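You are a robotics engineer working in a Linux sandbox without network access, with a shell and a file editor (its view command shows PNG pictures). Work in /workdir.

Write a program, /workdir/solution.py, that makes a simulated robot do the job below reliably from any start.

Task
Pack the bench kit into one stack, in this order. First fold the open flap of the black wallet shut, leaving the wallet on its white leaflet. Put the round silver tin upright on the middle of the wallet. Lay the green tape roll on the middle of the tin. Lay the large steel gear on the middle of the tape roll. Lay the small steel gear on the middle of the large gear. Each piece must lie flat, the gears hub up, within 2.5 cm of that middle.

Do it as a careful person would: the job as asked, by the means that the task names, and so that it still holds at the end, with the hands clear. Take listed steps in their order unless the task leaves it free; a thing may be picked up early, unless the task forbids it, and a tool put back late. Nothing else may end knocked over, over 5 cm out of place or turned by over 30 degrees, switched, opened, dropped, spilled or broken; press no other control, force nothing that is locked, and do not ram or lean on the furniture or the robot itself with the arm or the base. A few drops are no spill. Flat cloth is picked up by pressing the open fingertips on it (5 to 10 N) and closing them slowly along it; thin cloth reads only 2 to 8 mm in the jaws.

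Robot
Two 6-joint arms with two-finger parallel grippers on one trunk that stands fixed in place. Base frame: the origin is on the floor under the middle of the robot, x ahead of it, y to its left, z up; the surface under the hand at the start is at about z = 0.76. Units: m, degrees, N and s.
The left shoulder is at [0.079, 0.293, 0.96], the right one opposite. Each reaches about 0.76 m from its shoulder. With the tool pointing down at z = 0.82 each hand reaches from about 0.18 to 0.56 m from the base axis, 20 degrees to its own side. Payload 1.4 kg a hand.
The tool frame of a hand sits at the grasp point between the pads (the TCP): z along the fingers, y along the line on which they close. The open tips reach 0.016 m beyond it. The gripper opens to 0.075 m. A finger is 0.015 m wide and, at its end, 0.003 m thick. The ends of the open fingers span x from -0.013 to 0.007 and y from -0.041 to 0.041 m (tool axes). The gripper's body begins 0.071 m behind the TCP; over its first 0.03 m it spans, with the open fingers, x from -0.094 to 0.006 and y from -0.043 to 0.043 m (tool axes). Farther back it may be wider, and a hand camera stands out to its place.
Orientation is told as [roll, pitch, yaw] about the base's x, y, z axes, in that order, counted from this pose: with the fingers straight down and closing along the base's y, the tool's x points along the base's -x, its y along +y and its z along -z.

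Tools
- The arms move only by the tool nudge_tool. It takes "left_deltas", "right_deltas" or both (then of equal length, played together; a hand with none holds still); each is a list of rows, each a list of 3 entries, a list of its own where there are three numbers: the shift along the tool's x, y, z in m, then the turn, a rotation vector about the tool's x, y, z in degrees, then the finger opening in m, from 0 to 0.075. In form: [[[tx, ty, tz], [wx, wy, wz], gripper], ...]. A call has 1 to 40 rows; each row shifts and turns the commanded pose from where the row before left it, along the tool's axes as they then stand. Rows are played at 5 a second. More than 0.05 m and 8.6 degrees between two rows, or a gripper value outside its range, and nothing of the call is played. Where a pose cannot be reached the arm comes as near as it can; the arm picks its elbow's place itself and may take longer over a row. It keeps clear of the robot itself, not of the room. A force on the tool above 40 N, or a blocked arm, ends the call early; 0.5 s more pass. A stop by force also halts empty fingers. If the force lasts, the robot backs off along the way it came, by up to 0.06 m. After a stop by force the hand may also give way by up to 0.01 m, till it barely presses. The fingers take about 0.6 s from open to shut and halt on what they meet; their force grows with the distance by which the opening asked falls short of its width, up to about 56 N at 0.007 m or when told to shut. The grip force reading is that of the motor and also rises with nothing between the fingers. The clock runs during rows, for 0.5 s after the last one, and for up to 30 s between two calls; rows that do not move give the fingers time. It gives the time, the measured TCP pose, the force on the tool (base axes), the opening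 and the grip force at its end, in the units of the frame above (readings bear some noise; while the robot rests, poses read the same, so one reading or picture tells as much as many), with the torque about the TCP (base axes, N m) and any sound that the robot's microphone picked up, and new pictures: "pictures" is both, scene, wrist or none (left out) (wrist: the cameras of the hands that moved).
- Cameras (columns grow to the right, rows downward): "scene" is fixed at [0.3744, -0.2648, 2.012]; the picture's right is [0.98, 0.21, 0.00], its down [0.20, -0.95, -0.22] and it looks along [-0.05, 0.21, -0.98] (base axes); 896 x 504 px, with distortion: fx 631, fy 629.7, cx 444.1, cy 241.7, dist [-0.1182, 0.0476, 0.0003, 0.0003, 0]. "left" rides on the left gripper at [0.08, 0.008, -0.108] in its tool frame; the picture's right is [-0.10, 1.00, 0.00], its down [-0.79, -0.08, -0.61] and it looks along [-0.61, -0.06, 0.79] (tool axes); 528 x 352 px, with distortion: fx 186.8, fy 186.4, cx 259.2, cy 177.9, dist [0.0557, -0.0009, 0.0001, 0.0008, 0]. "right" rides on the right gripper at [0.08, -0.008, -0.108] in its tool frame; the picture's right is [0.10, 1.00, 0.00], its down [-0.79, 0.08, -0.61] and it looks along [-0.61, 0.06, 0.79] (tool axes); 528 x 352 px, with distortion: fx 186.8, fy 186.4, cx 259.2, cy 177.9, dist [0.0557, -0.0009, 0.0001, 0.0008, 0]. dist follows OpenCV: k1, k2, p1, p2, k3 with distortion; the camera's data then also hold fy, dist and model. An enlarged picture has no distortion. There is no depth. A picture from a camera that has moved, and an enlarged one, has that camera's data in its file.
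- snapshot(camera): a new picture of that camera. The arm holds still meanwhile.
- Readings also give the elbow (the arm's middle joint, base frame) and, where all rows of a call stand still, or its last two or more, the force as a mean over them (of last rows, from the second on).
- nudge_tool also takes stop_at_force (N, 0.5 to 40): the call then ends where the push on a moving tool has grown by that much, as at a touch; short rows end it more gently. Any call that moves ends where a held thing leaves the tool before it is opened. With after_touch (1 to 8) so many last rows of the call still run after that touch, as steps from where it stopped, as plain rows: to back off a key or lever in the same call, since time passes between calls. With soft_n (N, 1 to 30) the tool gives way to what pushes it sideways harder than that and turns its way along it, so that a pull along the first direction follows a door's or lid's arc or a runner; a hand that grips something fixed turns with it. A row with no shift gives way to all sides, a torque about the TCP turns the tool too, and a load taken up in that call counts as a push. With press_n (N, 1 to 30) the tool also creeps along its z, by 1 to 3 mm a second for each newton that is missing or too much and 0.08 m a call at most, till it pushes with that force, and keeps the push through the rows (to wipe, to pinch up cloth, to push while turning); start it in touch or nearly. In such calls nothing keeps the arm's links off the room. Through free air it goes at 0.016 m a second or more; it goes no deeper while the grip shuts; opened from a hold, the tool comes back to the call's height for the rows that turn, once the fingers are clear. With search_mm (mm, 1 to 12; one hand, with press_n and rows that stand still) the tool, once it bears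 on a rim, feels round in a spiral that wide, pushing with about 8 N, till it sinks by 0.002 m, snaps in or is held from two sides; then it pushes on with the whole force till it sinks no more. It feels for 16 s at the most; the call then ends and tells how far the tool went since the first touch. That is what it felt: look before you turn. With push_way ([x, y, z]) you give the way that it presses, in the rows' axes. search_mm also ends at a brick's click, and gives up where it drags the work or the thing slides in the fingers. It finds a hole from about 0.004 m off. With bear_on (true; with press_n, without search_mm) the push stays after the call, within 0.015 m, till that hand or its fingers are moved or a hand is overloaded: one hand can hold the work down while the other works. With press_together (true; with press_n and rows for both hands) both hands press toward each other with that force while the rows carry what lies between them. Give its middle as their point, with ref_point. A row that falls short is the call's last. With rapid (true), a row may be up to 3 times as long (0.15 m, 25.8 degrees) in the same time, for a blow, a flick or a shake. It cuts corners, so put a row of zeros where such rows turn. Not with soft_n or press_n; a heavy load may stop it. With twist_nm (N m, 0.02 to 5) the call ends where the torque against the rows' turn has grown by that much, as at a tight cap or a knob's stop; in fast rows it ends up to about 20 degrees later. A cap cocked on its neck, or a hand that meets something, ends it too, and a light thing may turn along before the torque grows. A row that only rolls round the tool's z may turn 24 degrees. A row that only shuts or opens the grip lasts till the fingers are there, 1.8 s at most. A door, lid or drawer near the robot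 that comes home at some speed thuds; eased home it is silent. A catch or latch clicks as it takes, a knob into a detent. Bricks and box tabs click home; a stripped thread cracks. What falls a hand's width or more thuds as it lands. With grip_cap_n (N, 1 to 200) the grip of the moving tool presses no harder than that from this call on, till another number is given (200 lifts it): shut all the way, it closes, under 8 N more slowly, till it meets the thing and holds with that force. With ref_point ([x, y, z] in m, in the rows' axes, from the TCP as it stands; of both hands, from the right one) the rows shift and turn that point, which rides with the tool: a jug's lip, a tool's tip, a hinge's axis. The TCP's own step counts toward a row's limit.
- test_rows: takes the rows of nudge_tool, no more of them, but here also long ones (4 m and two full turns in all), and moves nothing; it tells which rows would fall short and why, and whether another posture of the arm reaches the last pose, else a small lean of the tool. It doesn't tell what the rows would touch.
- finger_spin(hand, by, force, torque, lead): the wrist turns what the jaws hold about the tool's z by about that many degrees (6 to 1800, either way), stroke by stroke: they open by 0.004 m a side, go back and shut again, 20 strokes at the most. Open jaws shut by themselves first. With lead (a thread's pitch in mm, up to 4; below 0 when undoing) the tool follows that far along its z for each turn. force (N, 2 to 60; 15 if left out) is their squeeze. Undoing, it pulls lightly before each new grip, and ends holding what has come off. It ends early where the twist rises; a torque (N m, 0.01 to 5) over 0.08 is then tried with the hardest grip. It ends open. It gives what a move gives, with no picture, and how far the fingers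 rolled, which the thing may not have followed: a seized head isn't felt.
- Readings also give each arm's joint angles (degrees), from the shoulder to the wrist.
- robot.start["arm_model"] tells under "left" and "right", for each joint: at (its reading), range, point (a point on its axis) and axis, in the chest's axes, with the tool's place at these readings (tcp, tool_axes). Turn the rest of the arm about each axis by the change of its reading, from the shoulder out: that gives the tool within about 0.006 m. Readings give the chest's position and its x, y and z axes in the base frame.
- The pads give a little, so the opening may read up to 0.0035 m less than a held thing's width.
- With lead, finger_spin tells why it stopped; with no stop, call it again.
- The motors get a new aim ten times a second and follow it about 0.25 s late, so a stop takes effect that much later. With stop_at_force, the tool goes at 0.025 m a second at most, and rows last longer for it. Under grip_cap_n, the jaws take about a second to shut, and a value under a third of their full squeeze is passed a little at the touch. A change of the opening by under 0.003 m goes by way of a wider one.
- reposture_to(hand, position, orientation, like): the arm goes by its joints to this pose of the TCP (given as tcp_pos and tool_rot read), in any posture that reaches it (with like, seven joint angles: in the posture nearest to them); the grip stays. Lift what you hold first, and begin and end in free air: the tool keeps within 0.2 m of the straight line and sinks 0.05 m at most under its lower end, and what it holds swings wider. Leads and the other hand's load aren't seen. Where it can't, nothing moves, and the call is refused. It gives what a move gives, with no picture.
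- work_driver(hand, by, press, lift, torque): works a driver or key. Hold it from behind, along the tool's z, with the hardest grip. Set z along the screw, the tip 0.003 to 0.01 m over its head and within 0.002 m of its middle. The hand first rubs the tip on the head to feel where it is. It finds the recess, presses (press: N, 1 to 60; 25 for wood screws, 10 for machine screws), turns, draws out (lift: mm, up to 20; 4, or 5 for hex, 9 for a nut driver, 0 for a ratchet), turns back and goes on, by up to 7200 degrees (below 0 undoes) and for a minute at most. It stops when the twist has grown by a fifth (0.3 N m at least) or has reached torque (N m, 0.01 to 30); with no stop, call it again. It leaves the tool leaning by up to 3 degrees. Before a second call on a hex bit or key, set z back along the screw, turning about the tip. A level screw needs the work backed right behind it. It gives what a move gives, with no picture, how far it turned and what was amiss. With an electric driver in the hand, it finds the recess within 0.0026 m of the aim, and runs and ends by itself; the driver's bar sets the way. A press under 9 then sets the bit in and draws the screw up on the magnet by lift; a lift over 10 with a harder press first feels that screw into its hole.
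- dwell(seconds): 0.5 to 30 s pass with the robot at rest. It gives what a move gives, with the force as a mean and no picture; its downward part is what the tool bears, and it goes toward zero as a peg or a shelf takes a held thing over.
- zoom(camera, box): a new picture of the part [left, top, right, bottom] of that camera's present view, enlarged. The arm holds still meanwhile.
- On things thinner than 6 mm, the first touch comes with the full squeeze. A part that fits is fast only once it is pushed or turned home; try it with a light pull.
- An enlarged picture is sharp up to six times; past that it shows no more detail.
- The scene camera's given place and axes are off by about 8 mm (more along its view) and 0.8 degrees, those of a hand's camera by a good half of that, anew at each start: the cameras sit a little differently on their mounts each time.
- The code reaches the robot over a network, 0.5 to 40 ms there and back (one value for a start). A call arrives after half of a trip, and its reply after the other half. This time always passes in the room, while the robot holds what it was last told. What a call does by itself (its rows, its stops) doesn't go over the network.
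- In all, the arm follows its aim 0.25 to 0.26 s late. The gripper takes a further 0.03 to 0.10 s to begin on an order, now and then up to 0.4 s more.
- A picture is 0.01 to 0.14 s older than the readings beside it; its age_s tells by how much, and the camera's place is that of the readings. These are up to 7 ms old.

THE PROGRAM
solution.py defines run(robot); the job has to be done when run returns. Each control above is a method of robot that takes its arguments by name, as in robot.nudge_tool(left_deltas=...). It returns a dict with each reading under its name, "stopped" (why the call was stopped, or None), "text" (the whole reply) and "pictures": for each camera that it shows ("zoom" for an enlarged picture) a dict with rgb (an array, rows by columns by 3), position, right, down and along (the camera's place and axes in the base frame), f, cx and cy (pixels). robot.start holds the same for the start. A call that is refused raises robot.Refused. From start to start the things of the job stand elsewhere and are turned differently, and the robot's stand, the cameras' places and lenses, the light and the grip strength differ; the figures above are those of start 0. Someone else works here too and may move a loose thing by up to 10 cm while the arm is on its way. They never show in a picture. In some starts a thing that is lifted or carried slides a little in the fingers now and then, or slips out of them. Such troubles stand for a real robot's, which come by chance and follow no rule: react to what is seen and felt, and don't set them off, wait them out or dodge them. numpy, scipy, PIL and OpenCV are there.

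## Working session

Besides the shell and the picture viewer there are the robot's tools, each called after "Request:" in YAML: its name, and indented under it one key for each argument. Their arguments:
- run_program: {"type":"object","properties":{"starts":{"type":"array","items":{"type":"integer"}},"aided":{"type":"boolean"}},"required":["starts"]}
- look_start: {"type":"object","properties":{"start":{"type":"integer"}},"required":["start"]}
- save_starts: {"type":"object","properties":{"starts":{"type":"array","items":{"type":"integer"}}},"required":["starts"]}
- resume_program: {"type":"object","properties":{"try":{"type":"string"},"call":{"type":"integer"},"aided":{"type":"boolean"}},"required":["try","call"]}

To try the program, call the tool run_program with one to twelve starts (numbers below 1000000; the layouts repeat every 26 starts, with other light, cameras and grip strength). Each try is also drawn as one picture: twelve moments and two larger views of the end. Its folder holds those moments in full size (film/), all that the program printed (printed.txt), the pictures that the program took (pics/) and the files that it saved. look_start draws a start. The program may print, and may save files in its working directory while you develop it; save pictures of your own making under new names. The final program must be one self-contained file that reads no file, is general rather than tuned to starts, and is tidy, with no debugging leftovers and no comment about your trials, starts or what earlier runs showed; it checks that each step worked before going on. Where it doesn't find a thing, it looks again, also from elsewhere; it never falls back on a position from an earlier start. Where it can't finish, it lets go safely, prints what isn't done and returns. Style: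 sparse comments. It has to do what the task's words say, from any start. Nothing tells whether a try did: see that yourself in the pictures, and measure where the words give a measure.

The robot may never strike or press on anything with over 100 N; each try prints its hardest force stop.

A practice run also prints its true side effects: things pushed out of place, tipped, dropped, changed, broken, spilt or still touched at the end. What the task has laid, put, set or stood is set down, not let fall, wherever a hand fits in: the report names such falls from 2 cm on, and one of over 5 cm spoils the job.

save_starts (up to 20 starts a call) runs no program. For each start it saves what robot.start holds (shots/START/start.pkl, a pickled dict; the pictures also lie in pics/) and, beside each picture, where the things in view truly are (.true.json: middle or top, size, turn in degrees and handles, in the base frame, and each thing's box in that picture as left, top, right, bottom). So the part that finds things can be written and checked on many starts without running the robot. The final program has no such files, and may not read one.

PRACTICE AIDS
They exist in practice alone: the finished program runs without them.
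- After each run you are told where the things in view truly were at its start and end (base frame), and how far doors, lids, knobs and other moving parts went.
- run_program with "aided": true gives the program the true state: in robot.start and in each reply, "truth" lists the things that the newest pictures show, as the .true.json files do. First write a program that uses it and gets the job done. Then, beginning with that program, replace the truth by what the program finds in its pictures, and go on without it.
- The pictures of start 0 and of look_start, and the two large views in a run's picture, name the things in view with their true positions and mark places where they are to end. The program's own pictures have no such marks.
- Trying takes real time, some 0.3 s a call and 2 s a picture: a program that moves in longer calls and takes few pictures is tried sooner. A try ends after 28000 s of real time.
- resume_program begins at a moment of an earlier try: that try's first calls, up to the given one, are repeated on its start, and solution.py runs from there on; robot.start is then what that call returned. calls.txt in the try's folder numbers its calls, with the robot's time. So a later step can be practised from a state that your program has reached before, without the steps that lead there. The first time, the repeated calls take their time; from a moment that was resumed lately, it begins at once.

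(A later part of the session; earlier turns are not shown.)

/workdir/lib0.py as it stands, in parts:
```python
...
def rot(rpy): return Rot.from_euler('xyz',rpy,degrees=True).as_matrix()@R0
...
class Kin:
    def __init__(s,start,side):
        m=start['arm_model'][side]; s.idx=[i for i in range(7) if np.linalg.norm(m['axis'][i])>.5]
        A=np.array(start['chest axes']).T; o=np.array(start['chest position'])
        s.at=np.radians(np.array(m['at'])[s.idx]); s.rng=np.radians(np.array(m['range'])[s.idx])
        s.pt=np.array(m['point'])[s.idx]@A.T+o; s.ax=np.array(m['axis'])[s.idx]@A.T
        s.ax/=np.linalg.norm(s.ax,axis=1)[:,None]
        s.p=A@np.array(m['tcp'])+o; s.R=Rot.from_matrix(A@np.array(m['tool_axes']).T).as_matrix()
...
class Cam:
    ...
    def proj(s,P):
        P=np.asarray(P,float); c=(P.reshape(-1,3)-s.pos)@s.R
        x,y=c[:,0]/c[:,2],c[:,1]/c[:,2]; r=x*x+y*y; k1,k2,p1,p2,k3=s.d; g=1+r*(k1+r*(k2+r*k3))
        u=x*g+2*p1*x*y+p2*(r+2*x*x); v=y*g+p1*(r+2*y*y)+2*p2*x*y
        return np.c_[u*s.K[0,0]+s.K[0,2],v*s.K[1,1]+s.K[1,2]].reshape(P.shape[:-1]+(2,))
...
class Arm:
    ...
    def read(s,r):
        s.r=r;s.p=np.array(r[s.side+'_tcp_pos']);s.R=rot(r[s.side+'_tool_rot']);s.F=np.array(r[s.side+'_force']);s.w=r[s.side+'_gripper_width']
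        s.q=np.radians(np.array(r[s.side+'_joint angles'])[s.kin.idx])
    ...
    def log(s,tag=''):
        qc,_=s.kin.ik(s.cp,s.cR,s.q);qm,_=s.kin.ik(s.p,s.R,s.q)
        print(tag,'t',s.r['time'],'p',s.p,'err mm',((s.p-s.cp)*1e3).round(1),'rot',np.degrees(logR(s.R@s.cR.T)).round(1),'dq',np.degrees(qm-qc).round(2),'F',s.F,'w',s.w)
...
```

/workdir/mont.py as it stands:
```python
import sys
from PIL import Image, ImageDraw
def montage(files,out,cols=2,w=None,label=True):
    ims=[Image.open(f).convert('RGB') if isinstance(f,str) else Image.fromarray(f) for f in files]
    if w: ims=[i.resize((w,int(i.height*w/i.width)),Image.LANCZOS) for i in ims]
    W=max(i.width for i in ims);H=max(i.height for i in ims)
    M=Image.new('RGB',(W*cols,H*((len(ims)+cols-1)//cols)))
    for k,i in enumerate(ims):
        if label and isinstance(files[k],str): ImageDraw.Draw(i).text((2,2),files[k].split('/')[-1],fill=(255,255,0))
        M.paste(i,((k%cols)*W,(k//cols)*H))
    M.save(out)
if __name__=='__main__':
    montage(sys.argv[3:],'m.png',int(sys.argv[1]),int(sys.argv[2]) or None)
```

View /workdir/m.png

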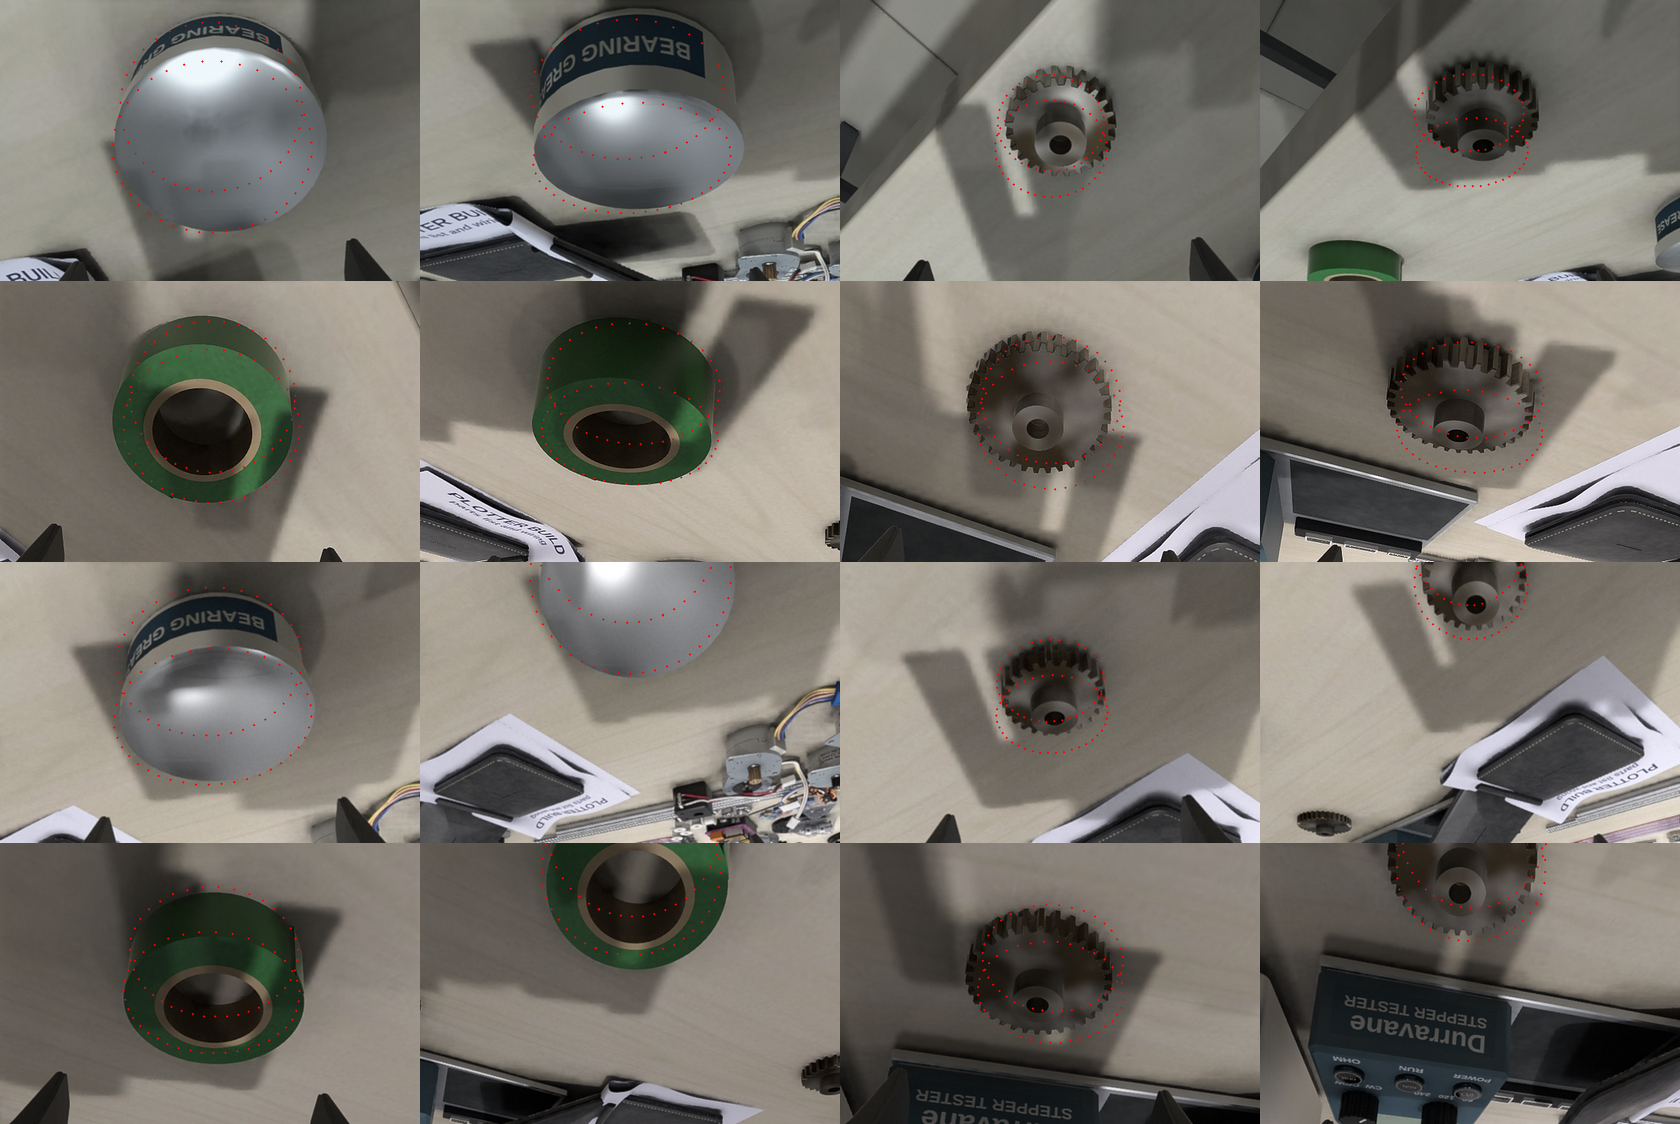

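```bash
cd /workdir; python3 - <<'EOF'
from lib0 import *
from mont import montage
from scipy.optimize import minimize
ims=[]
for s in (0,3):
  st,T,D=pickle.load(open(f'runs/006_start{s}/data.pkl','rb'))
  for d in D:
    if d[0]=='szoom' and 'gear' in d[1]:
        cam=Cam(d[2]['pictures']['zoom']); c=np.array(T[d[1]]['centre']); R=T[d[1]]['size'][0]/2
        g=cv2.cvtColor(cam.rgb,cv2.COLOR_RGB2GRAY).astype(np.float32)
        a=np.arange(720)*np.pi/360
        def ring(c,r):
            u=cam.proj(np.stack([c[0]+r[:,None]*np.cos(a),c[1]+r[:,None]*np.sin(a),0*r[:,None]*a+.768],-1)).astype(np.float32)
            return cv2.remap(g,u[...,0],u[...,1],cv2.INTER_LINEAR),cv2.remap(cam.rgb,u[...,0],u[...,1],cv2.INTER_LINEAR)
        best=(0,)
        for dx in np.arange(-.024,.024,.0006):
            for dy in np.arange(-.024,.024,.0006):
                f=np.abs(np.fft.rfft(ring(c+[dx,dy,0],np.array([R-.0022,R-.001]))[0].mean(0)))[20:40]
                if f.max()>best[0]: best=(f.max(),dx,dy,20+f.argmax())
        print(s,d[1],best)
        im=ring(c+[best[1],best[2],0],np.arange(.0,.03,.0002))[1]
        ims.append(cv2.resize(im,None,fx=2,fy=2))
montage(ims,'m.png',1)
EOF
```

```text
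0 large spur gear (np.float32(8994.626), np.float64(0.010199999999999994), np.float64(0.0059999999999999915), np.int64(32))
0 small spur gear (np.float32(7671.869), np.float64(0.010199999999999994), np.float64(0.008999999999999987), np.int64(24))
3 large spur gear (np.float32(9380.794), np.float64(0.003599999999999992), np.float64(-0.006000000000000005), np.int64(32))
3 small spur gear (np.float32(13532.747), np.float64(0.0029999999999999923), np.float64(-0.003000000000000006), np.int64(23))
```

View /workdir/m.png

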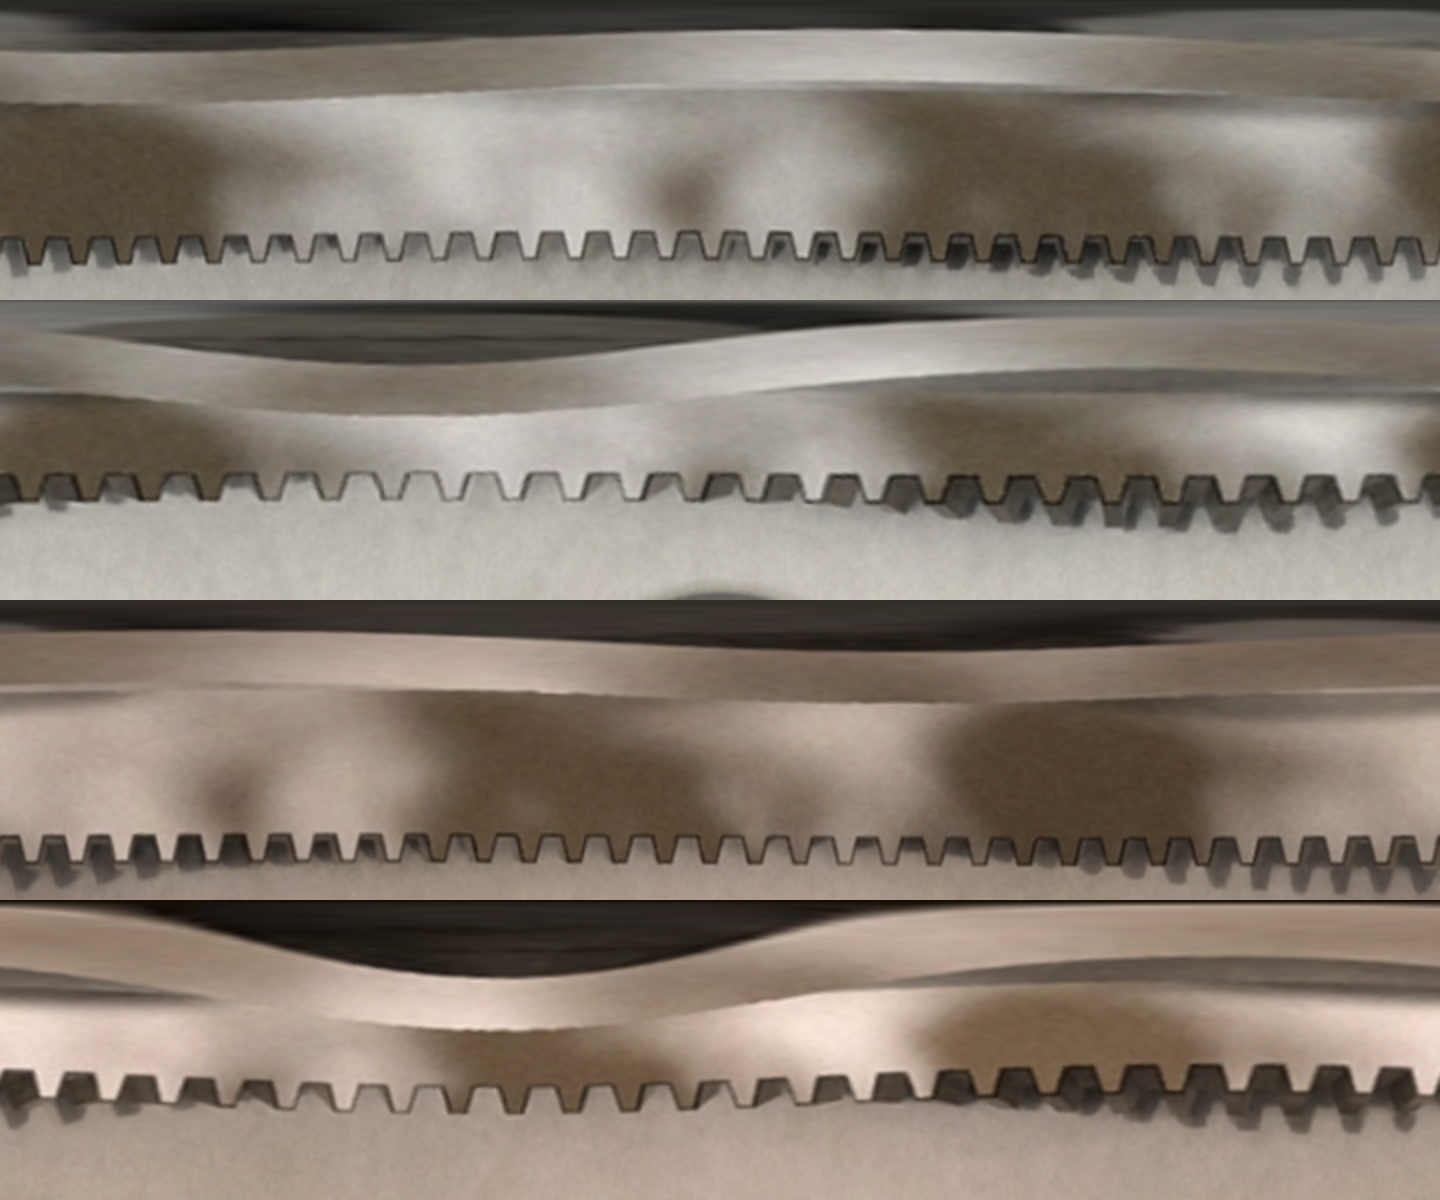

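```bash
cd /workdir
cat > vis.py <<'EOF'
import cv2
import numpy as np
from scipy.spatial.transform import Rotation

UP = np.array([0.0, 0.0, 1.0])
TABLE = 0.76


def turn(vector):
    return cv2.Rodrigues(np.asarray(vector, float))[0]


def turn_of(matrix):
    return Rotation.from_matrix(matrix).as_rotvec()


def unit(v):
    return v / np.linalg.norm(v, axis=-1, keepdims=True)


def blur(image, sigma):
    return cv2.GaussianBlur(image, (0, 0), sigma)


def sample(image, uv):
    uv = np.asarray(uv, np.float32)
    flat = uv if uv.ndim == 3 else uv[None]
    values = cv2.remap(image, flat[..., 0], flat[..., 1], cv2.INTER_LINEAR)
    return values if uv.ndim == 3 else values[0]


def edge_field(rgb, sigma=0.9):
    """Edge direction at each pixel as a doubled-angle vector, weighted by local contrast."""
    image = blur(np.log(rgb.astype(np.float32) + 24), sigma)
    gx, gy = cv2.Sobel(image, -1, 1, 0, scale=0.125), cv2.Sobel(image, -1, 0, 1, scale=0.125)
    xx, yy, xy = (blur((a * b).sum(2), sigma) for a, b in ((gx, gx), (gy, gy), (gx, gy)))
    energy = xx + yy
    noise = np.percentile(energy[energy > 0][::7], 25) if energy.any() else 1.0
    level = blur(energy, 3 * sigma) + 0.5 * energy + 8 * noise
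    return np.dstack([xx - yy, 2 * xy]) / level[..., None]


def doubled(normal):
    return np.stack([normal[..., 0] ** 2 - normal[..., 1] ** 2, 2 * normal[..., 0] * normal[..., 1]], -1)


class View:
    def __init__(self, picture):
        self.rgb = picture["rgb"]
        self.pos = np.array(picture["position"], float)
        axes = np.array([picture[k] for k in ("right", "down", "along")], float).T
        self.axes = Rotation.from_matrix(axes).as_matrix()
        self.f = np.array([picture["f"], picture.get("fy", picture["f"])], float)
        self.centre = np.array([picture["cx"], picture["cy"]], float)
        self.dist = np.array(picture.get("dist", np.zeros(5)), float)
        self.size = np.array(self.rgb.shape[1::-1])
        self._edges = None

    @property
    def edges(self):
        if self._edges is None:
            self._edges = edge_field(self.rgb)
        return self._edges

    def depth(self, points):
        return (points - self.pos) @ self.axes[:, 2]

    def pixel(self, point):
        """Size of a pixel at that point, in metres."""
        return self.depth(point) / self.f[0]

    def project(self, points):
        local = (points - self.pos) @ self.axes
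        z = np.maximum(local[..., 2], 1e-4)
        x, y = np.clip(local[..., 0] / z, -3, 3), np.clip(local[..., 1] / z, -3, 3)
        k1, k2, p1, p2, k3 = self.dist
        r = x * x + y * y
        gain = 1 + r * (k1 + r * (k2 + r * k3))
        u = x * gain + 2 * p1 * x * y + p2 * (r + 2 * x * x)
        v = y * gain + p1 * (r + 2 * y * y) + 2 * p2 * x * y
        return np.stack([u, v], -1) * self.f + self.centre

    def inside(self, uv, margin=2):
        return np.all((uv > margin) & (uv < self.size - 1 - margin), -1)

    def on_plane(self, points, z):
        """Where the lines of sight through the points meet the level plane at z."""
        ray = points - self.pos
        return self.pos + ray * ((z - self.pos[2]) / ray[..., 2:])


class Plan:
    """A picture redrawn as seen from above on the level plane at z."""

    def __init__(self, view, centre, half, step):
        self.view, self.step, self.z = view, step, centre[2]
        count = int(2 * half / step)
        self.origin = np.array(centre[:2]) - half
        x, y = np.meshgrid(*(self.origin[:, None] + step * np.arange(count)))
        uv = view.project(np.dstack([x, y, np.full_like(x, self.z)]))
        shrink = step / view.pixel(np.asarray(centre))
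        source = blur(view.rgb, 0.4 * shrink) if shrink > 1.5 else view.rgb
        self.rgb, self.valid = sample(source, uv), view.inside(uv, 1)
        self.rgb[~self.valid] = 0

    def edges(self, sigma=0.8):
        inner = cv2.erode(self.valid.astype(np.uint8), np.ones((7, 7), np.uint8))
        return edge_field(self.rgb, sigma) * inner[..., None]

    def project(self, points):
        return (self.view.on_plane(points, self.z)[..., :2] - self.origin) / self.step


def polyline(corners, spacing=0.001):
    """Points along the segments between the corners, with their directions."""
    points, ways = [], []
    for a, b in zip(corners[:-1], corners[1:]):
        a, b = np.array(a, float), np.array(b, float)
        count = max(1, round(np.linalg.norm(b - a) / spacing))
        points.append(a + (b - a) * ((np.arange(count) + 0.5) / count)[:, None])
        ways.append(np.tile(unit(b - a), (count, 1)))
    return np.hstack([np.vstack(points), np.vstack(ways)])


def circle(radius, z, spacing=0.001):
    a = np.linspace(0, 2 * np.pi, int(2 * np.pi * radius / spacing), endpoint=False)
    return np.c_[radius * np.cos(a), radius * np.sin(a), 0 * a + z, -np.sin(a), np.cos(a), 0 * a]


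def behind(points, eye, radius, low, high):
    """Which points an upright cylinder about the origin hides from the eye."""
    ray = eye - points
    a = (ray[:, :2] ** 2).sum(1) + 1e-12
    b = (ray[:, :2] * points[:, :2]).sum(1) / a
    square = b * b - ((points[:, :2] ** 2).sum(1) - radius ** 2) / a
    root = np.sqrt(np.maximum(square, 0))
    rise = np.where(np.abs(ray[:, 2]) < 1e-9, 1e-9, ray[:, 2])
    t0, t1 = (low - points[:, 2]) / rise, (high - points[:, 2]) / rise
    enter = np.maximum.reduce([-b - root, np.minimum(t0, t1), 0 * a])
    leave = np.minimum.reduce([-b + root, np.maximum(t0, t1), 0 * a + 1])
    return (square > 0) & (leave > enter)


class Piece:
    """A round thing: cylinders (radius, low, high), further circles (radius, z) and maybe teeth."""

    def __init__(self, name, solids, rings, teeth=0):
        self.name, self.solids, self.teeth = name, solids, teeth
        self.radius, self.height = max(s[0] for s in solids), solids[-1][2]
        self.face = max(s[2] for s in solids if s[0] == self.radius)
        lines = [circle(r, z) for r, z in rings]
        self.walls = solids
        if teeth:
            tip, root = self.radius, self.radius - 0.0027
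            self.solids, self.walls = [(root, 0, self.face)] + solids[1:], solids[1:]
            angle = 2 * np.pi / teeth * (np.arange(teeth)[:, None] + [-0.29, -0.13, 0.13, 0.29]).ravel()
            radius = np.tile([root, tip, tip, root], teeth)
            corners = np.c_[radius * np.cos(angle), radius * np.sin(angle), 0 * angle]
            ring = np.vstack([corners, corners[:1]])
            lines.append(polyline(ring + self.face * UP, 0.0014))
            self.skirt = np.vstack([polyline([c, c + self.face * UP], 0.003) for c in corners[radius == tip]]
                                   + [polyline(corners[i + 1:i + 3]) for i in range(0, len(corners), 4)])
        self.lines = np.vstack(lines)

    def hides(self, points, eye, slack=-0.0003):
        hidden = [behind(points, eye, r + slack, low - slack, high + slack) for r, low, high in self.solids]
        return np.any(hidden, 0)

    def outline(self, eye):
        """The edges that show from the eye, as rows of point and direction in the piece's frame."""
        lines = [self.lines]
        away, bearing = np.hypot(*eye[:2]), np.arctan2(eye[1], eye[0])
        for radius, low, high in self.walls:
            if away > max(1.5 * radius, 0.3 * abs(eye[2])):
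                for a in bearing + np.arccos(radius / away) * np.array([-1, 1]):
                    foot = radius * np.array([np.cos(a), np.sin(a), 0])
                    lines.append(polyline([foot + low * UP, foot + high * UP]))
        if self.teeth:
            facing = (unit(self.skirt[:, :2]) * unit(eye - self.skirt[:, :3])[:, :2]).sum(1)
            lines.append(self.skirt[facing > 0.25])
        lines = np.vstack(lines)
        return lines[~self.hides(lines[:, :3], eye)]


def gear(name, radius, teeth):
    return Piece(name, [(radius, 0, 0.008), (0.009, 0.008, 0.016)],
                 [(0.009, 0.016), (0.004, 0.016), (0.009, 0.008)], teeth)


TIN = Piece("silver tin", [(0.0345, 0, 0.02), (0.036, 0.02, 0.028)],
            [(0.0345, 0), (0.0355, 0.0275), (0.0345, 0.004), (0.0345, 0.0175)])
TAPE = Piece("green tape roll", [(0.031, 0, 0.019)],
             [(0.031, 0), (0.031, 0.019), (0.0203, 0.019), (0.0173, 0.019)])
LARGE = gear("large gear", 0.026, 32)
SMALL = gear("small gear", 0.02, 24)
PIECES = (TIN, TAPE, LARGE, SMALL)


class Pose:
    def __init__(self, pos, axes=np.eye(3), score=0.0):
        self.pos, self.axes, self.score = np.array(pos, float), np.array(axes, float), score

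    def apply(self, points):
        return points @ self.axes.T + self.pos

    def local(self, points):
        return (points - self.pos) @ self.axes

    def __matmul__(self, other):
        return Pose(self.apply(other.pos), self.axes @ other.axes, other.score)

    def inverse(self):
        return Pose(-self.pos @ self.axes, self.axes.T)


def drawn(shape, pose, view, canvas, hidden=None):
    """A shape's edges as points in space, places on the canvas and normals there."""
    lines = shape.outline(pose.local(view.pos))
    points = pose.apply(lines[:, :3])
    uv = canvas.project(points)
    along = canvas.project(points + 1e-4 * lines[:, 3:] @ pose.axes.T) - uv
    length = np.linalg.norm(along, axis=1)
    keep = length > 0.2 * np.median(length)
    if hidden is not None:
        keep &= ~hidden(points)
    normal = along[keep, ::-1] * [-1, 1] / length[keep, None]
    return points[keep], uv[keep], normal


def edge_score(shape, pose, view, hidden=None):
    _, uv, normal = drawn(shape, pose, view, view, hidden)
    keep = view.inside(uv)
    if keep.sum() < 30:
        return 0.0
    steps = np.linspace(-1, 1, 3)[None, :, None] * max(0.7, 0.00025 / view.pixel(pose.pos))
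    field = sample(view.edges, uv[keep, None] + steps * normal[keep, None])
    match = (field * doubled(normal[keep])[:, None]).sum(2).max(1)
    return float(np.clip(match, 0, 0.7).mean() / 0.7 * min(1, keep.mean() / 0.7))


def refine(shape, pose, view, prior, spread, reaches=(2.0, 1.5, 1.0, 0.7, 0.5, 0.4, 0.4), hidden=None):
    """Pull a pose onto the picture's edges; prior and spread (m and rad) hold what they leave free."""
    pose, stiffness = Pose(pose.pos, pose.axes), np.diag(1 / np.square(spread))
    for reach in reaches:
        points, uv, normal = drawn(shape, pose, view, view, hidden)
        keep = view.inside(uv)
        if keep.sum() < 30:
            return Pose(pose.pos, pose.axes)
        points, uv, normal = points[keep], uv[keep], normal[keep]
        pixel = view.pixel(pose.pos)
        span = max(1.2, reach * 0.001 / pixel)
        steps = np.linspace(-2 * span, 2 * span, 25)
        field = sample(view.edges, uv[:, None] + steps[None, :, None] * normal[:, None])
        match = np.maximum((field * doubled(normal)[:, None]).sum(2), 0)
        peak = (match[:, 1:-1] >= match[:, :-2]) & (match[:, 1:-1] > match[:, 2:])
        merit = peak * match[:, 1:-1] * np.exp(-0.5 * (steps[1:-1] / span) ** 2)
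        index, rows = merit.argmax(1) + 1, np.arange(len(uv))
        a, b, c = (match[rows, index + k] for k in (-1, 0, 1))
        gap = steps[index] + (steps[1] - steps[0]) * np.clip((a - c) / (2 * (a - 2 * b + c) - 1e-9), -1, 1)
        weight = np.minimum(b, 0.7) ** 2 * (merit.max(1) > 0.05)
        pull = np.stack([((view.project(points + 1e-5 * e) - uv) * normal).sum(1) / 1e-5 for e in np.eye(3)], 1)
        slope = np.hstack([pull, np.cross(points - pose.pos, pull)])
        off = np.r_[pose.pos - prior.pos, turn_of(pose.axes @ prior.axes.T)]
        step = np.zeros(6)
        for _ in range(3):
            w = weight / (1 + ((gap - slope @ step) / (0.5 * span)) ** 2) / (1.5 * span) ** 2
            step = np.linalg.solve(slope.T * w @ slope + stiffness, slope.T @ (w * gap) - stiffness @ off)
        pose = Pose(pose.pos + step[:3], turn(step[3:]) @ pose.axes)
    pose.score = edge_score(shape, pose, view, hidden)
    return pose


def match_map(shape, pose, plan, field, hidden=None):
    """How well the shape's edges fit at every shift in a plan, and the shift of its first cell."""
    _, uv, normal = drawn(shape, pose, plan.view, plan, hidden)
    if len(uv) < 30 or np.ptp(uv, axis=0).max() > 2 * len(field):
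        return np.zeros(field.shape[:2], np.float32), np.zeros(2)
    low = np.floor(uv.min(0))
    cell = np.round(uv - low).astype(int)
    stencil = np.zeros((*(cell.max(0)[::-1] + 1), 2), np.float32)
    np.add.at(stencil, (cell[:, 1], cell[:, 0]), doubled(normal) / len(uv))
    half = np.array(stencil.shape[1::-1]) // 2
    fit = sum(cv2.filter2D(field[..., k], -1, stencil[..., k], borderType=cv2.BORDER_CONSTANT) for k in (0, 1))
    return fit, -(low + half) * plan.step


def peaks(fit, count, gap):
    top = (fit == cv2.dilate(fit, np.ones((2 * gap + 1,) * 2, np.uint8))) & (fit > 0)
    rows, columns = np.nonzero(top)
    order = np.argsort(-fit[rows, columns])[:count]
    return [(fit[rows[i], columns[i]], np.array([columns[i], rows[i]])) for i in order]


def locate(piece, view, guess, within, lean=0.0, rise=0.0, hidden=None, keep=6):
    """Best pose of a piece within some distance of a guess whose lean and height are that unsure."""
    centre = guess.apply(piece.face * UP)
    plan = Plan(view, centre, within + piece.radius + 0.012, 0.0007)
    field = blur(plan.edges(), 0.8)
    sight = unit(centre - view.pos)
    across = unit(np.cross(UP, sight))
    leans = [(0, 0)] + ([(a, b) for a in (-1, 0, 1) for b in (-1, 0, 1) if a or b] if lean > 0.025 else [])
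    found = []
    for height in (0, -rise, rise) if rise > 0.003 else (0,):
        for a, b in leans:
            for phase in np.arange(4) / 4 / piece.teeth if piece.teeth else (0,):
                axes = turn(lean * (a * across + b * np.cross(across, UP))) @ guess.axes @ turn(2 * np.pi * phase * UP)
                pose = Pose(centre + sight * height / sight[2] - axes[:, 2] * piece.face, axes)
                fit, first = match_map(piece, pose, plan, field, hidden)
                for value, cell in peaks(fit, 2, 4):
                    shift = (first + cell * plan.step) * (1 + height / (centre[2] - view.pos[2]))
                    if np.linalg.norm(shift) < within * 1.2:
                        found.append((value, Pose(pose.pos + [*shift, 0], axes)))
    found.sort(key=lambda item: -item[0])
    spread = [0.05, 0.05, max(rise, 0.0003), max(lean, 0.002), max(lean, 0.002), 1.0]
    reaches = (1.0, 0.8, 0.7, 0.6, 0.5, 0.4, 0.4) if piece.teeth else (1.5, 1.2, 1.0, 0.7, 0.5, 0.4, 0.4)
    fits = [refine(piece, pose, view, guess, spread, reaches, hidden) for _, pose in found[:keep]]
    return max(fits, key=lambda pose: pose.score, default=Pose(guess.pos, guess.axes))
EOF
cat > t_fit.py <<'EOF'
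import pickle,sys,time
from vis import *
from mont import montage
np.set_printoptions(precision=1,suppress=True)
N={'grease tin':TIN,'insulating tape':TAPE,'large spur gear':LARGE,'small spur gear':SMALL}
def draw(view,shape,pose,im=None,hidden=None,col=(255,0,0)):
    im=view.rgb.copy() if im is None else im
    for u in drawn(shape,pose,view,view,hidden)[1]:
        x,y=int(round(u[0])),int(round(u[1]))
        if 0<=x<im.shape[1] and 0<=y<im.shape[0]: im[y,x]=col
    return im
if __name__=='__main__':
  ims=[];F=[]
  for s in (0,1,3):
    st,T,D=pickle.load(open(f'runs/006_start{s}/data.pkl','rb'))
    for i,d in enumerate(D):
        if d[0]=='wrist' and d[3] is not None:
            _,n,r,z,side,tilt=d[:6]
            v=View(z['pictures']['zoom']);c=np.array([*T[n]['centre'][:2],.76]);t=time.time()
            if not v.inside(v.project(c),60): continue
            p=locate(N[n],v,Pose(c),.02,.05,.006)
            nrm=p.axes[:,2]
            print(s,side,n[:6],tilt,'sc %.2f'%p.score,'d',(p.pos-c)*1e3,'lean',np.degrees(np.cross(UP,nrm))[:2],'%.1fs'%(time.time()-t))
            F.append((s,side,n,tilt,d[2],z,p.pos,p.axes,c))
            if s==0: ims.append(draw(v,N[n],p))
  montage(ims[:12],'m.png',3)
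  pickle.dump(F,open('fits.pkl','wb'))
EOF
python3 t_fit.py
```

```text
0 left grease 15 sc 0.81 d [-1.   4.3 -1.3] lean [ 1.2 -0.7] 0.3s
0 left grease 30 sc 0.78 d [-1.7  3.9 -0.6] lean [ 2.  -0.3] 0.3s
0 left grease 45 sc 0.68 d [-0.3  3.9 -1.3] lean [ 1.9 -1.1] 0.3s
0 left small  15 sc 0.78 d [-0.3  5.3  0.6] lean [ 1.2 -0.1] 0.5s
0 left small  30 sc 0.82 d [ 0.6  5.5 -0.9] lean [ 1.7 -0.7] 0.5s
0 left small  45 sc 0.82 d [ 0.7  5.7 -1.9] lean [ 1.8 -0.6] 0.5s
0 right insula 15 sc 0.98 d [ 0.2 -4.   2.9] lean [1.3 0.5] 0.2s
0 right insula 30 sc 0.98 d [-0.4 -3.6  2.5] lean [1.5 0.7] 0.3s
0 right insula 45 sc 0.98 d [-0.2 -3.7  1.4] lean [1.6 0.7] 0.3s
0 right large  15 sc 0.74 d [-0.7 -4.9  1.5] lean [0.9 0.1] 0.6s
0 right large  30 sc 0.84 d [-0.8 -4.2  1.3] lean [1.2 0.2] 0.6s
0 right large  45 sc 0.82 d [-0.6 -4.4  0.4] lean [1.3 0. ] 0.6s
1 left grease 15 sc 0.77 d [ 1.5 -4.4 -0.4] lean [-0.9 -1.3] 0.2s
1 left grease 30 sc 0.77 d [-0.4 -4.3  1.1] lean [0.1 2.4] 0.2s
1 left grease 45 sc 0.69 d [-2.  -2.2  3.2] lean [1.  2.6] 0.3s
1 left small  15 sc 0.71 d [-1.5 -3.9  3.7] lean [-1.6 -0.6] 0.5s
1 left small  30 sc 0.76 d [-2.  -3.2  5.2] lean [-1.4 -1.1] 0.5s
1 left small  45 sc 0.77 d [-2.9 -1.4  5.6] lean [-0.8 -1.3] 0.5s
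1 right insula 15 sc 0.96 d [ 8.8 -1.4 -4.1] lean [-0.9 -1.2] 0.3s
1 right insula 30 sc 0.95 d [ 9.9 -0.6 -2.8] lean [-0.6 -0.9] 0.3s
1 right insula 45 sc 0.96 d [10.2  1.1 -1.5] lean [-0.2 -0.6] 0.3s
1 right large  15 sc 0.70 d [ 6.3 -5.1 -5. ] lean [-1.4 -0.3] 0.6s
1 right large  30 sc 0.73 d [ 7.8 -4.7 -4.1] lean [-1.2 -0.1] 0.6s
1 right large  45 sc 0.71 d [ 9.2 -3.4 -3.1] lean [-0.8 -0.3] 0.6s
3 left grease 15 sc 0.86 d [ 3.4  0.4 -4.4] lean [1.4 3. ] 0.2s
3 left grease 30 sc 0.74 d [ 6.6 -1.2 -6.4] lean [-0.5 -1.1] 0.2s
3 left grease 45 sc 0.69 d [ 8.6 -1.9 -5.7] lean [-0.2 -0.1] 0.2s
3 left small  15 sc 0.74 d [ 3.5 -2.  -6.5] lean [0.  0.5] 0.6s
3 left small  30 sc 0.75 d [ 5.6 -3.9 -6.3] lean [-0.3  0.4] 0.5s
3 left small  45 sc 0.72 d [ 7.5 -4.5 -4.9] lean [-0.3  0.3] 0.5s
3 right insula 15 sc 0.99 d [-1.4 -0.6  3.4] lean [ 0.3 -2.3] 0.3s
3 right insula 30 sc 0.97 d [-1.9  0.   5.6] lean [ 0.9 -2.2] 0.3s
3 right insula 45 sc 0.97 d [-2.9 -0.3  6.7] lean [ 1.4 -2. ] 0.2s
3 right large  15 sc 0.71 d [-1.4 -5.2  3.2] lean [-0.4 -1.8] 0.6s
3 right large  30 sc 0.78 d [-1.7 -4.8  5.2] lean [-0.1 -2. ] 0.6s
3 right large  45 sc 0.78 d [-2.4 -4.3  6.2] lean [ 0.3 -2.2] 0.6s
```

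View /workdir/m.png

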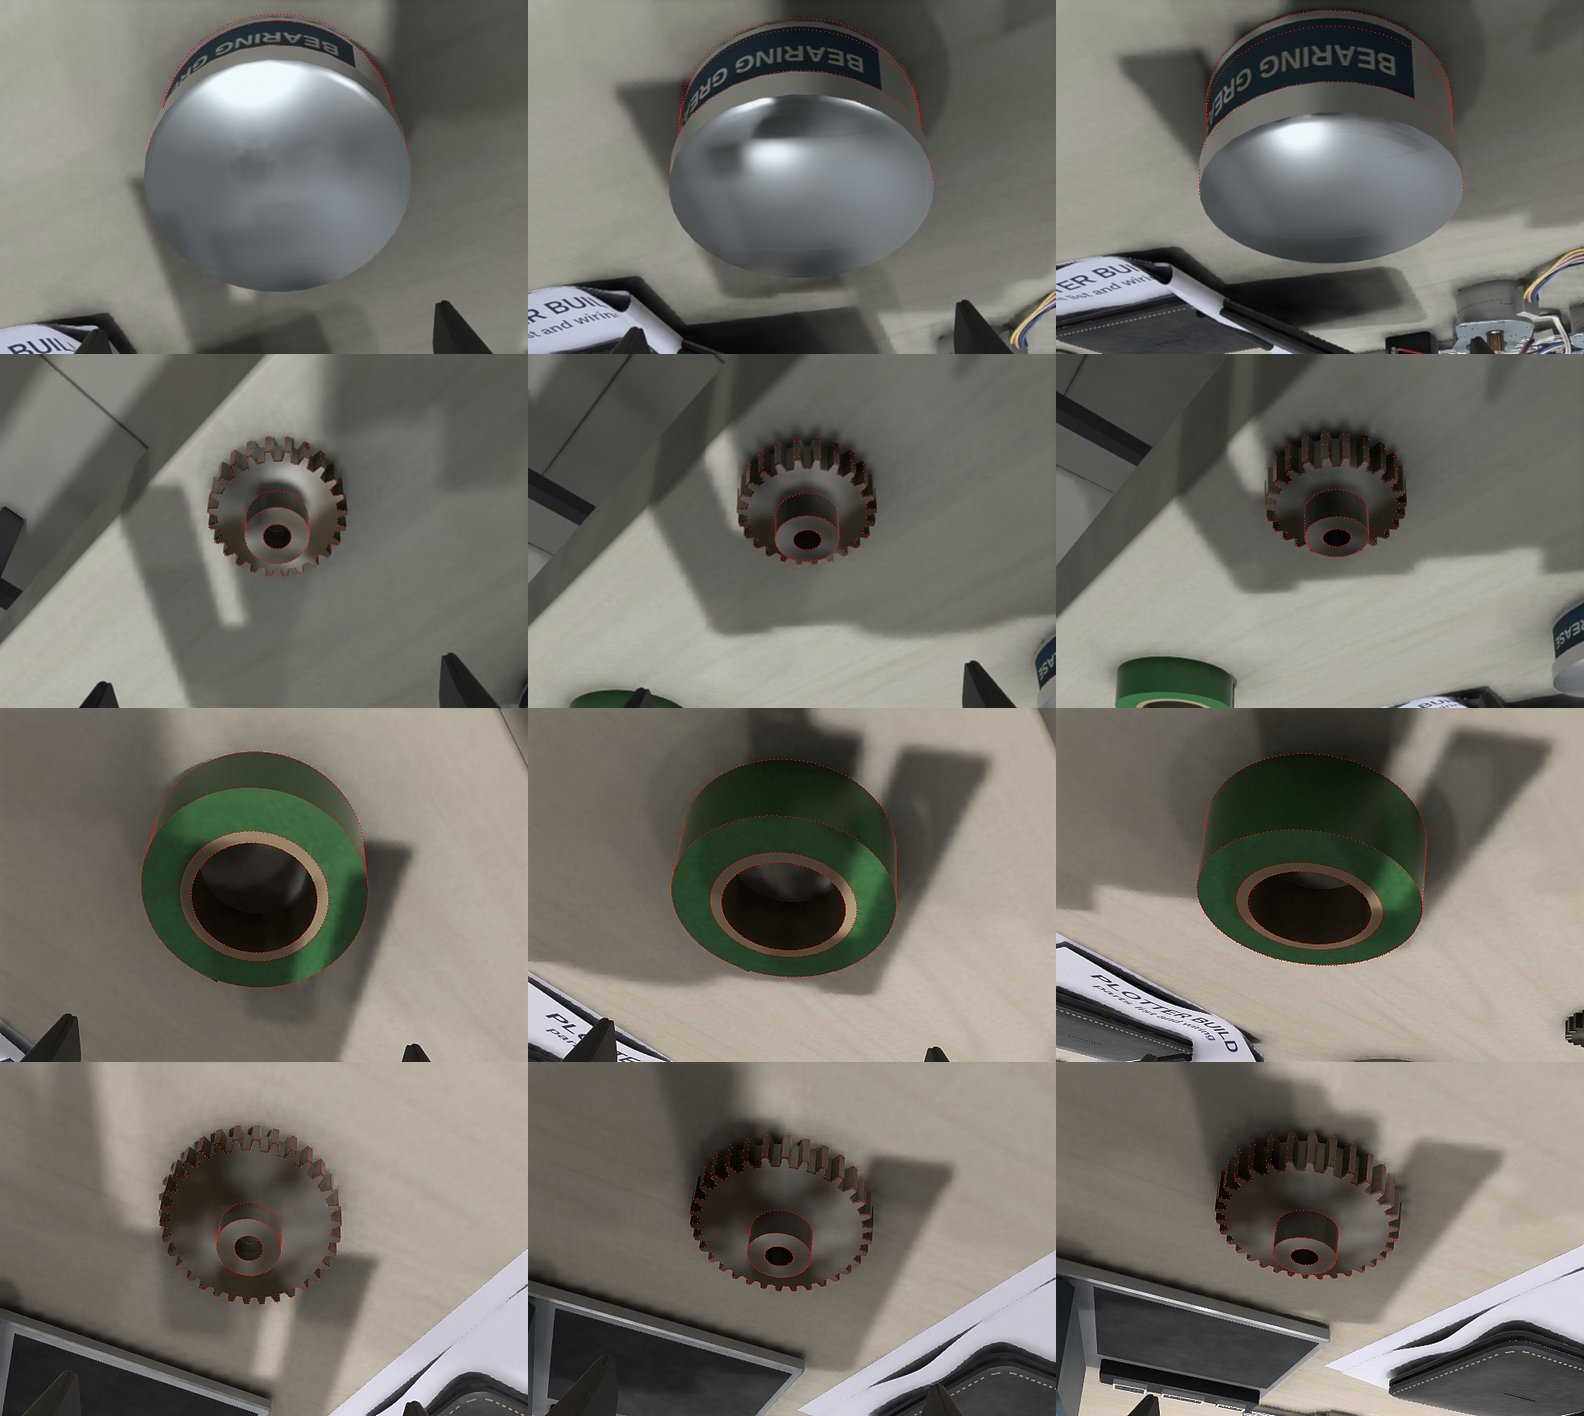

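```bash
cd /workdir; cat > t_dim.py <<'EOF'
import pickle
from vis import *
from t_fit import draw,N
from mont import montage
from scipy.optimize import minimize
np.set_printoptions(precision=2,suppress=True)
F=pickle.load(open('fits.pkl','rb'))
def mk(x):
    x=x*1e-3
    return Piece('t',[(0.0345,0,.02),(x[0],.02,x[2]-0.0)],[(x[3],0),(x[1],x[2]),(.0345,x[4]),(.0345,x[5])])
V=[(View(f[5]['pictures']['zoom']),Pose(f[8]),f) for f in F if f[2]=='grease tin']
x=np.array([35.8,35.6,27.8,34.3,3,17.5])
P=[locate(mk(x),v,g,.02,.05,.006) for v,g,f in V]
def sc(x,keep=False):
    global P
    m=mk(x);Q=[refine(m,p,v,g,[.05,.05,.01,.05,.05,1],(0.7,.5,.4)) for p,(v,g,f) in zip(P,V)]
    if keep:P=Q
    return np.mean([q.score for q in Q])
for it in range(3):
    for k in range(6):
        ds=np.array([-1.5,-1,-.6,-.3,0,.3,.6,1,1.5])*(1 if it==0 else .5)
        s=[sc(x+d*np.eye(6)[k]) for d in ds]; x[k]+=ds[np.argmax(s)]; sc(x,True)
    print(x,sc(x))
for p,(v,g,f) in zip(P,V): print(f[0],f[3],'%.2f'%p.score,(p.pos-g.pos)*1e3,np.degrees(np.cross(UP,p.axes[:,2]))[:2])
montage([cv2.resize(draw(v,mk(x),p)[:310,80:440],None,fx=1.5,fy=1.5) for p,(v,g,f) in list(zip(P,V))[3:]],'m.png',3)
EOF
python3 t_dim.py
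```

```text
[35.8 36.2 26.8 34.   3.  18.1] 0.9184583514705198
[36.3  35.9  27.1  34.    2.25 18.25] 0.9447639046222164
[36.3  36.05 27.25 34.    2.1  18.25] 0.9479311338269554
0 15 0.95 [-0.68  4.34 -0.73] [ 1.55 -0.63]
0 30 0.91 [-0.55  3.68 -1.87] [ 1.81 -0.89]
0 45 0.95 [ 0.6   3.67 -3.2 ] [ 1.93 -0.77]
1 15 0.97 [ 0.59 -4.28  3.48] [-2.53 -1.39]
1 30 0.97 [-0.4  -4.3   4.87] [-1.86 -1.63]
1 45 0.95 [-0.98 -2.5   5.47] [-0.72 -1.77]
3 15 0.96 [  5.    -0.4  -10.04] [-0.19 -0.01]
3 30 0.93 [ 7.79 -1.34 -9.28] [-0.26 -0.04]
3 45 0.95 [ 9.85 -2.09 -7.69] [-0.02 -0.08]
```

View /workdir/m.png

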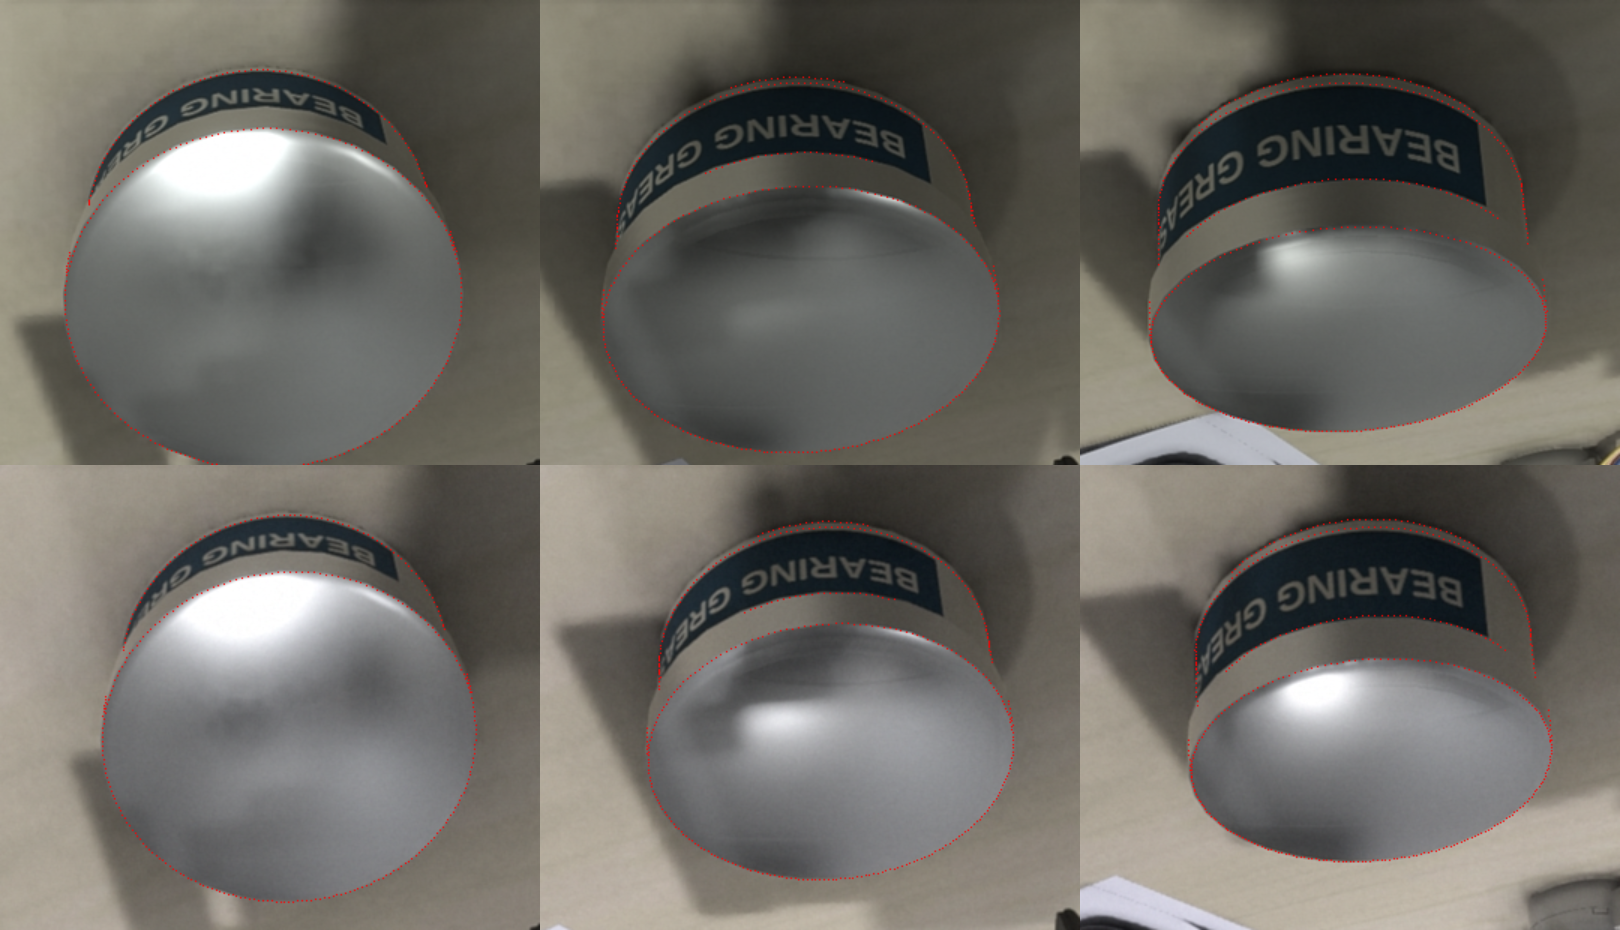

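```bash
cd /workdir; python3 - <<'EOF'
import re
s=open('vis.py').read()
s=s.replace("[(0.0345, 0), (0.0355, 0.0275), (0.0345, 0.004), (0.0345, 0.0175)]","[(0.0343, 0), (0.0345, 0.0025), (0.036, 0.02), (0.0358, 0.0277)]").replace("(0.036, 0.02, 0.028)]","(0.036, 0.02, 0.0277)]")
open('vis.py','w').write(s)
EOF
cat > t_fing.py <<'EOF'
import pickle
from vis import *
from lib0 import rot,start
from mont import montage
ims=[]
for s in (0,1,3):
    st,T,D=pickle.load(open(f'runs/006_start{s}/data.pkl','rb'))
    for side in('left','right'):
        d=[d for d in D if d[0]=='wrist' and d[4]==side][0]
        r=d[2];v=View(r['pictures'][side]);H=Pose(r[side+'_tcp_pos'],rot(r[side+'_tool_rot']))
        print(H.local(v.pos).round(4))
        k=4;im=cv2.resize(v.rgb,None,fx=k,fy=k,interpolation=cv2.INTER_CUBIC); im=(255*(im/255.)**.6).astype(np.uint8)
        for sg in(-1,1):
            L=polyline([[-.033,sg*.0375,-.019],[-.002,sg*.0375,.016],[.007,sg*.0375,.016],[.007,sg*.0405,.016],[.007,sg*.048,-.014]])
            L=np.vstack([L,polyline([[.007,sg*.0375,.016],[.007,sg*.0375,-.05]])])
            for u in v.project(H.apply(L[:,:3])): cv2.circle(im,tuple(((u+.5)*k).astype(int)),1,(255,0,0),-1)
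        ims.append(im[130*k:230*k,160*k:370*k])
montage(ims,'m.png',2)
EOF
python3 t_fing.py
```

```text
[ 0.0798  0.0087 -0.1076]
[ 0.0798 -0.008  -0.1073]
[ 0.0808  0.0084 -0.1078]
[ 0.0799 -0.0075 -0.1071]
[ 0.079   0.0074 -0.1074]
[ 0.0799 -0.0078 -0.1075]
```

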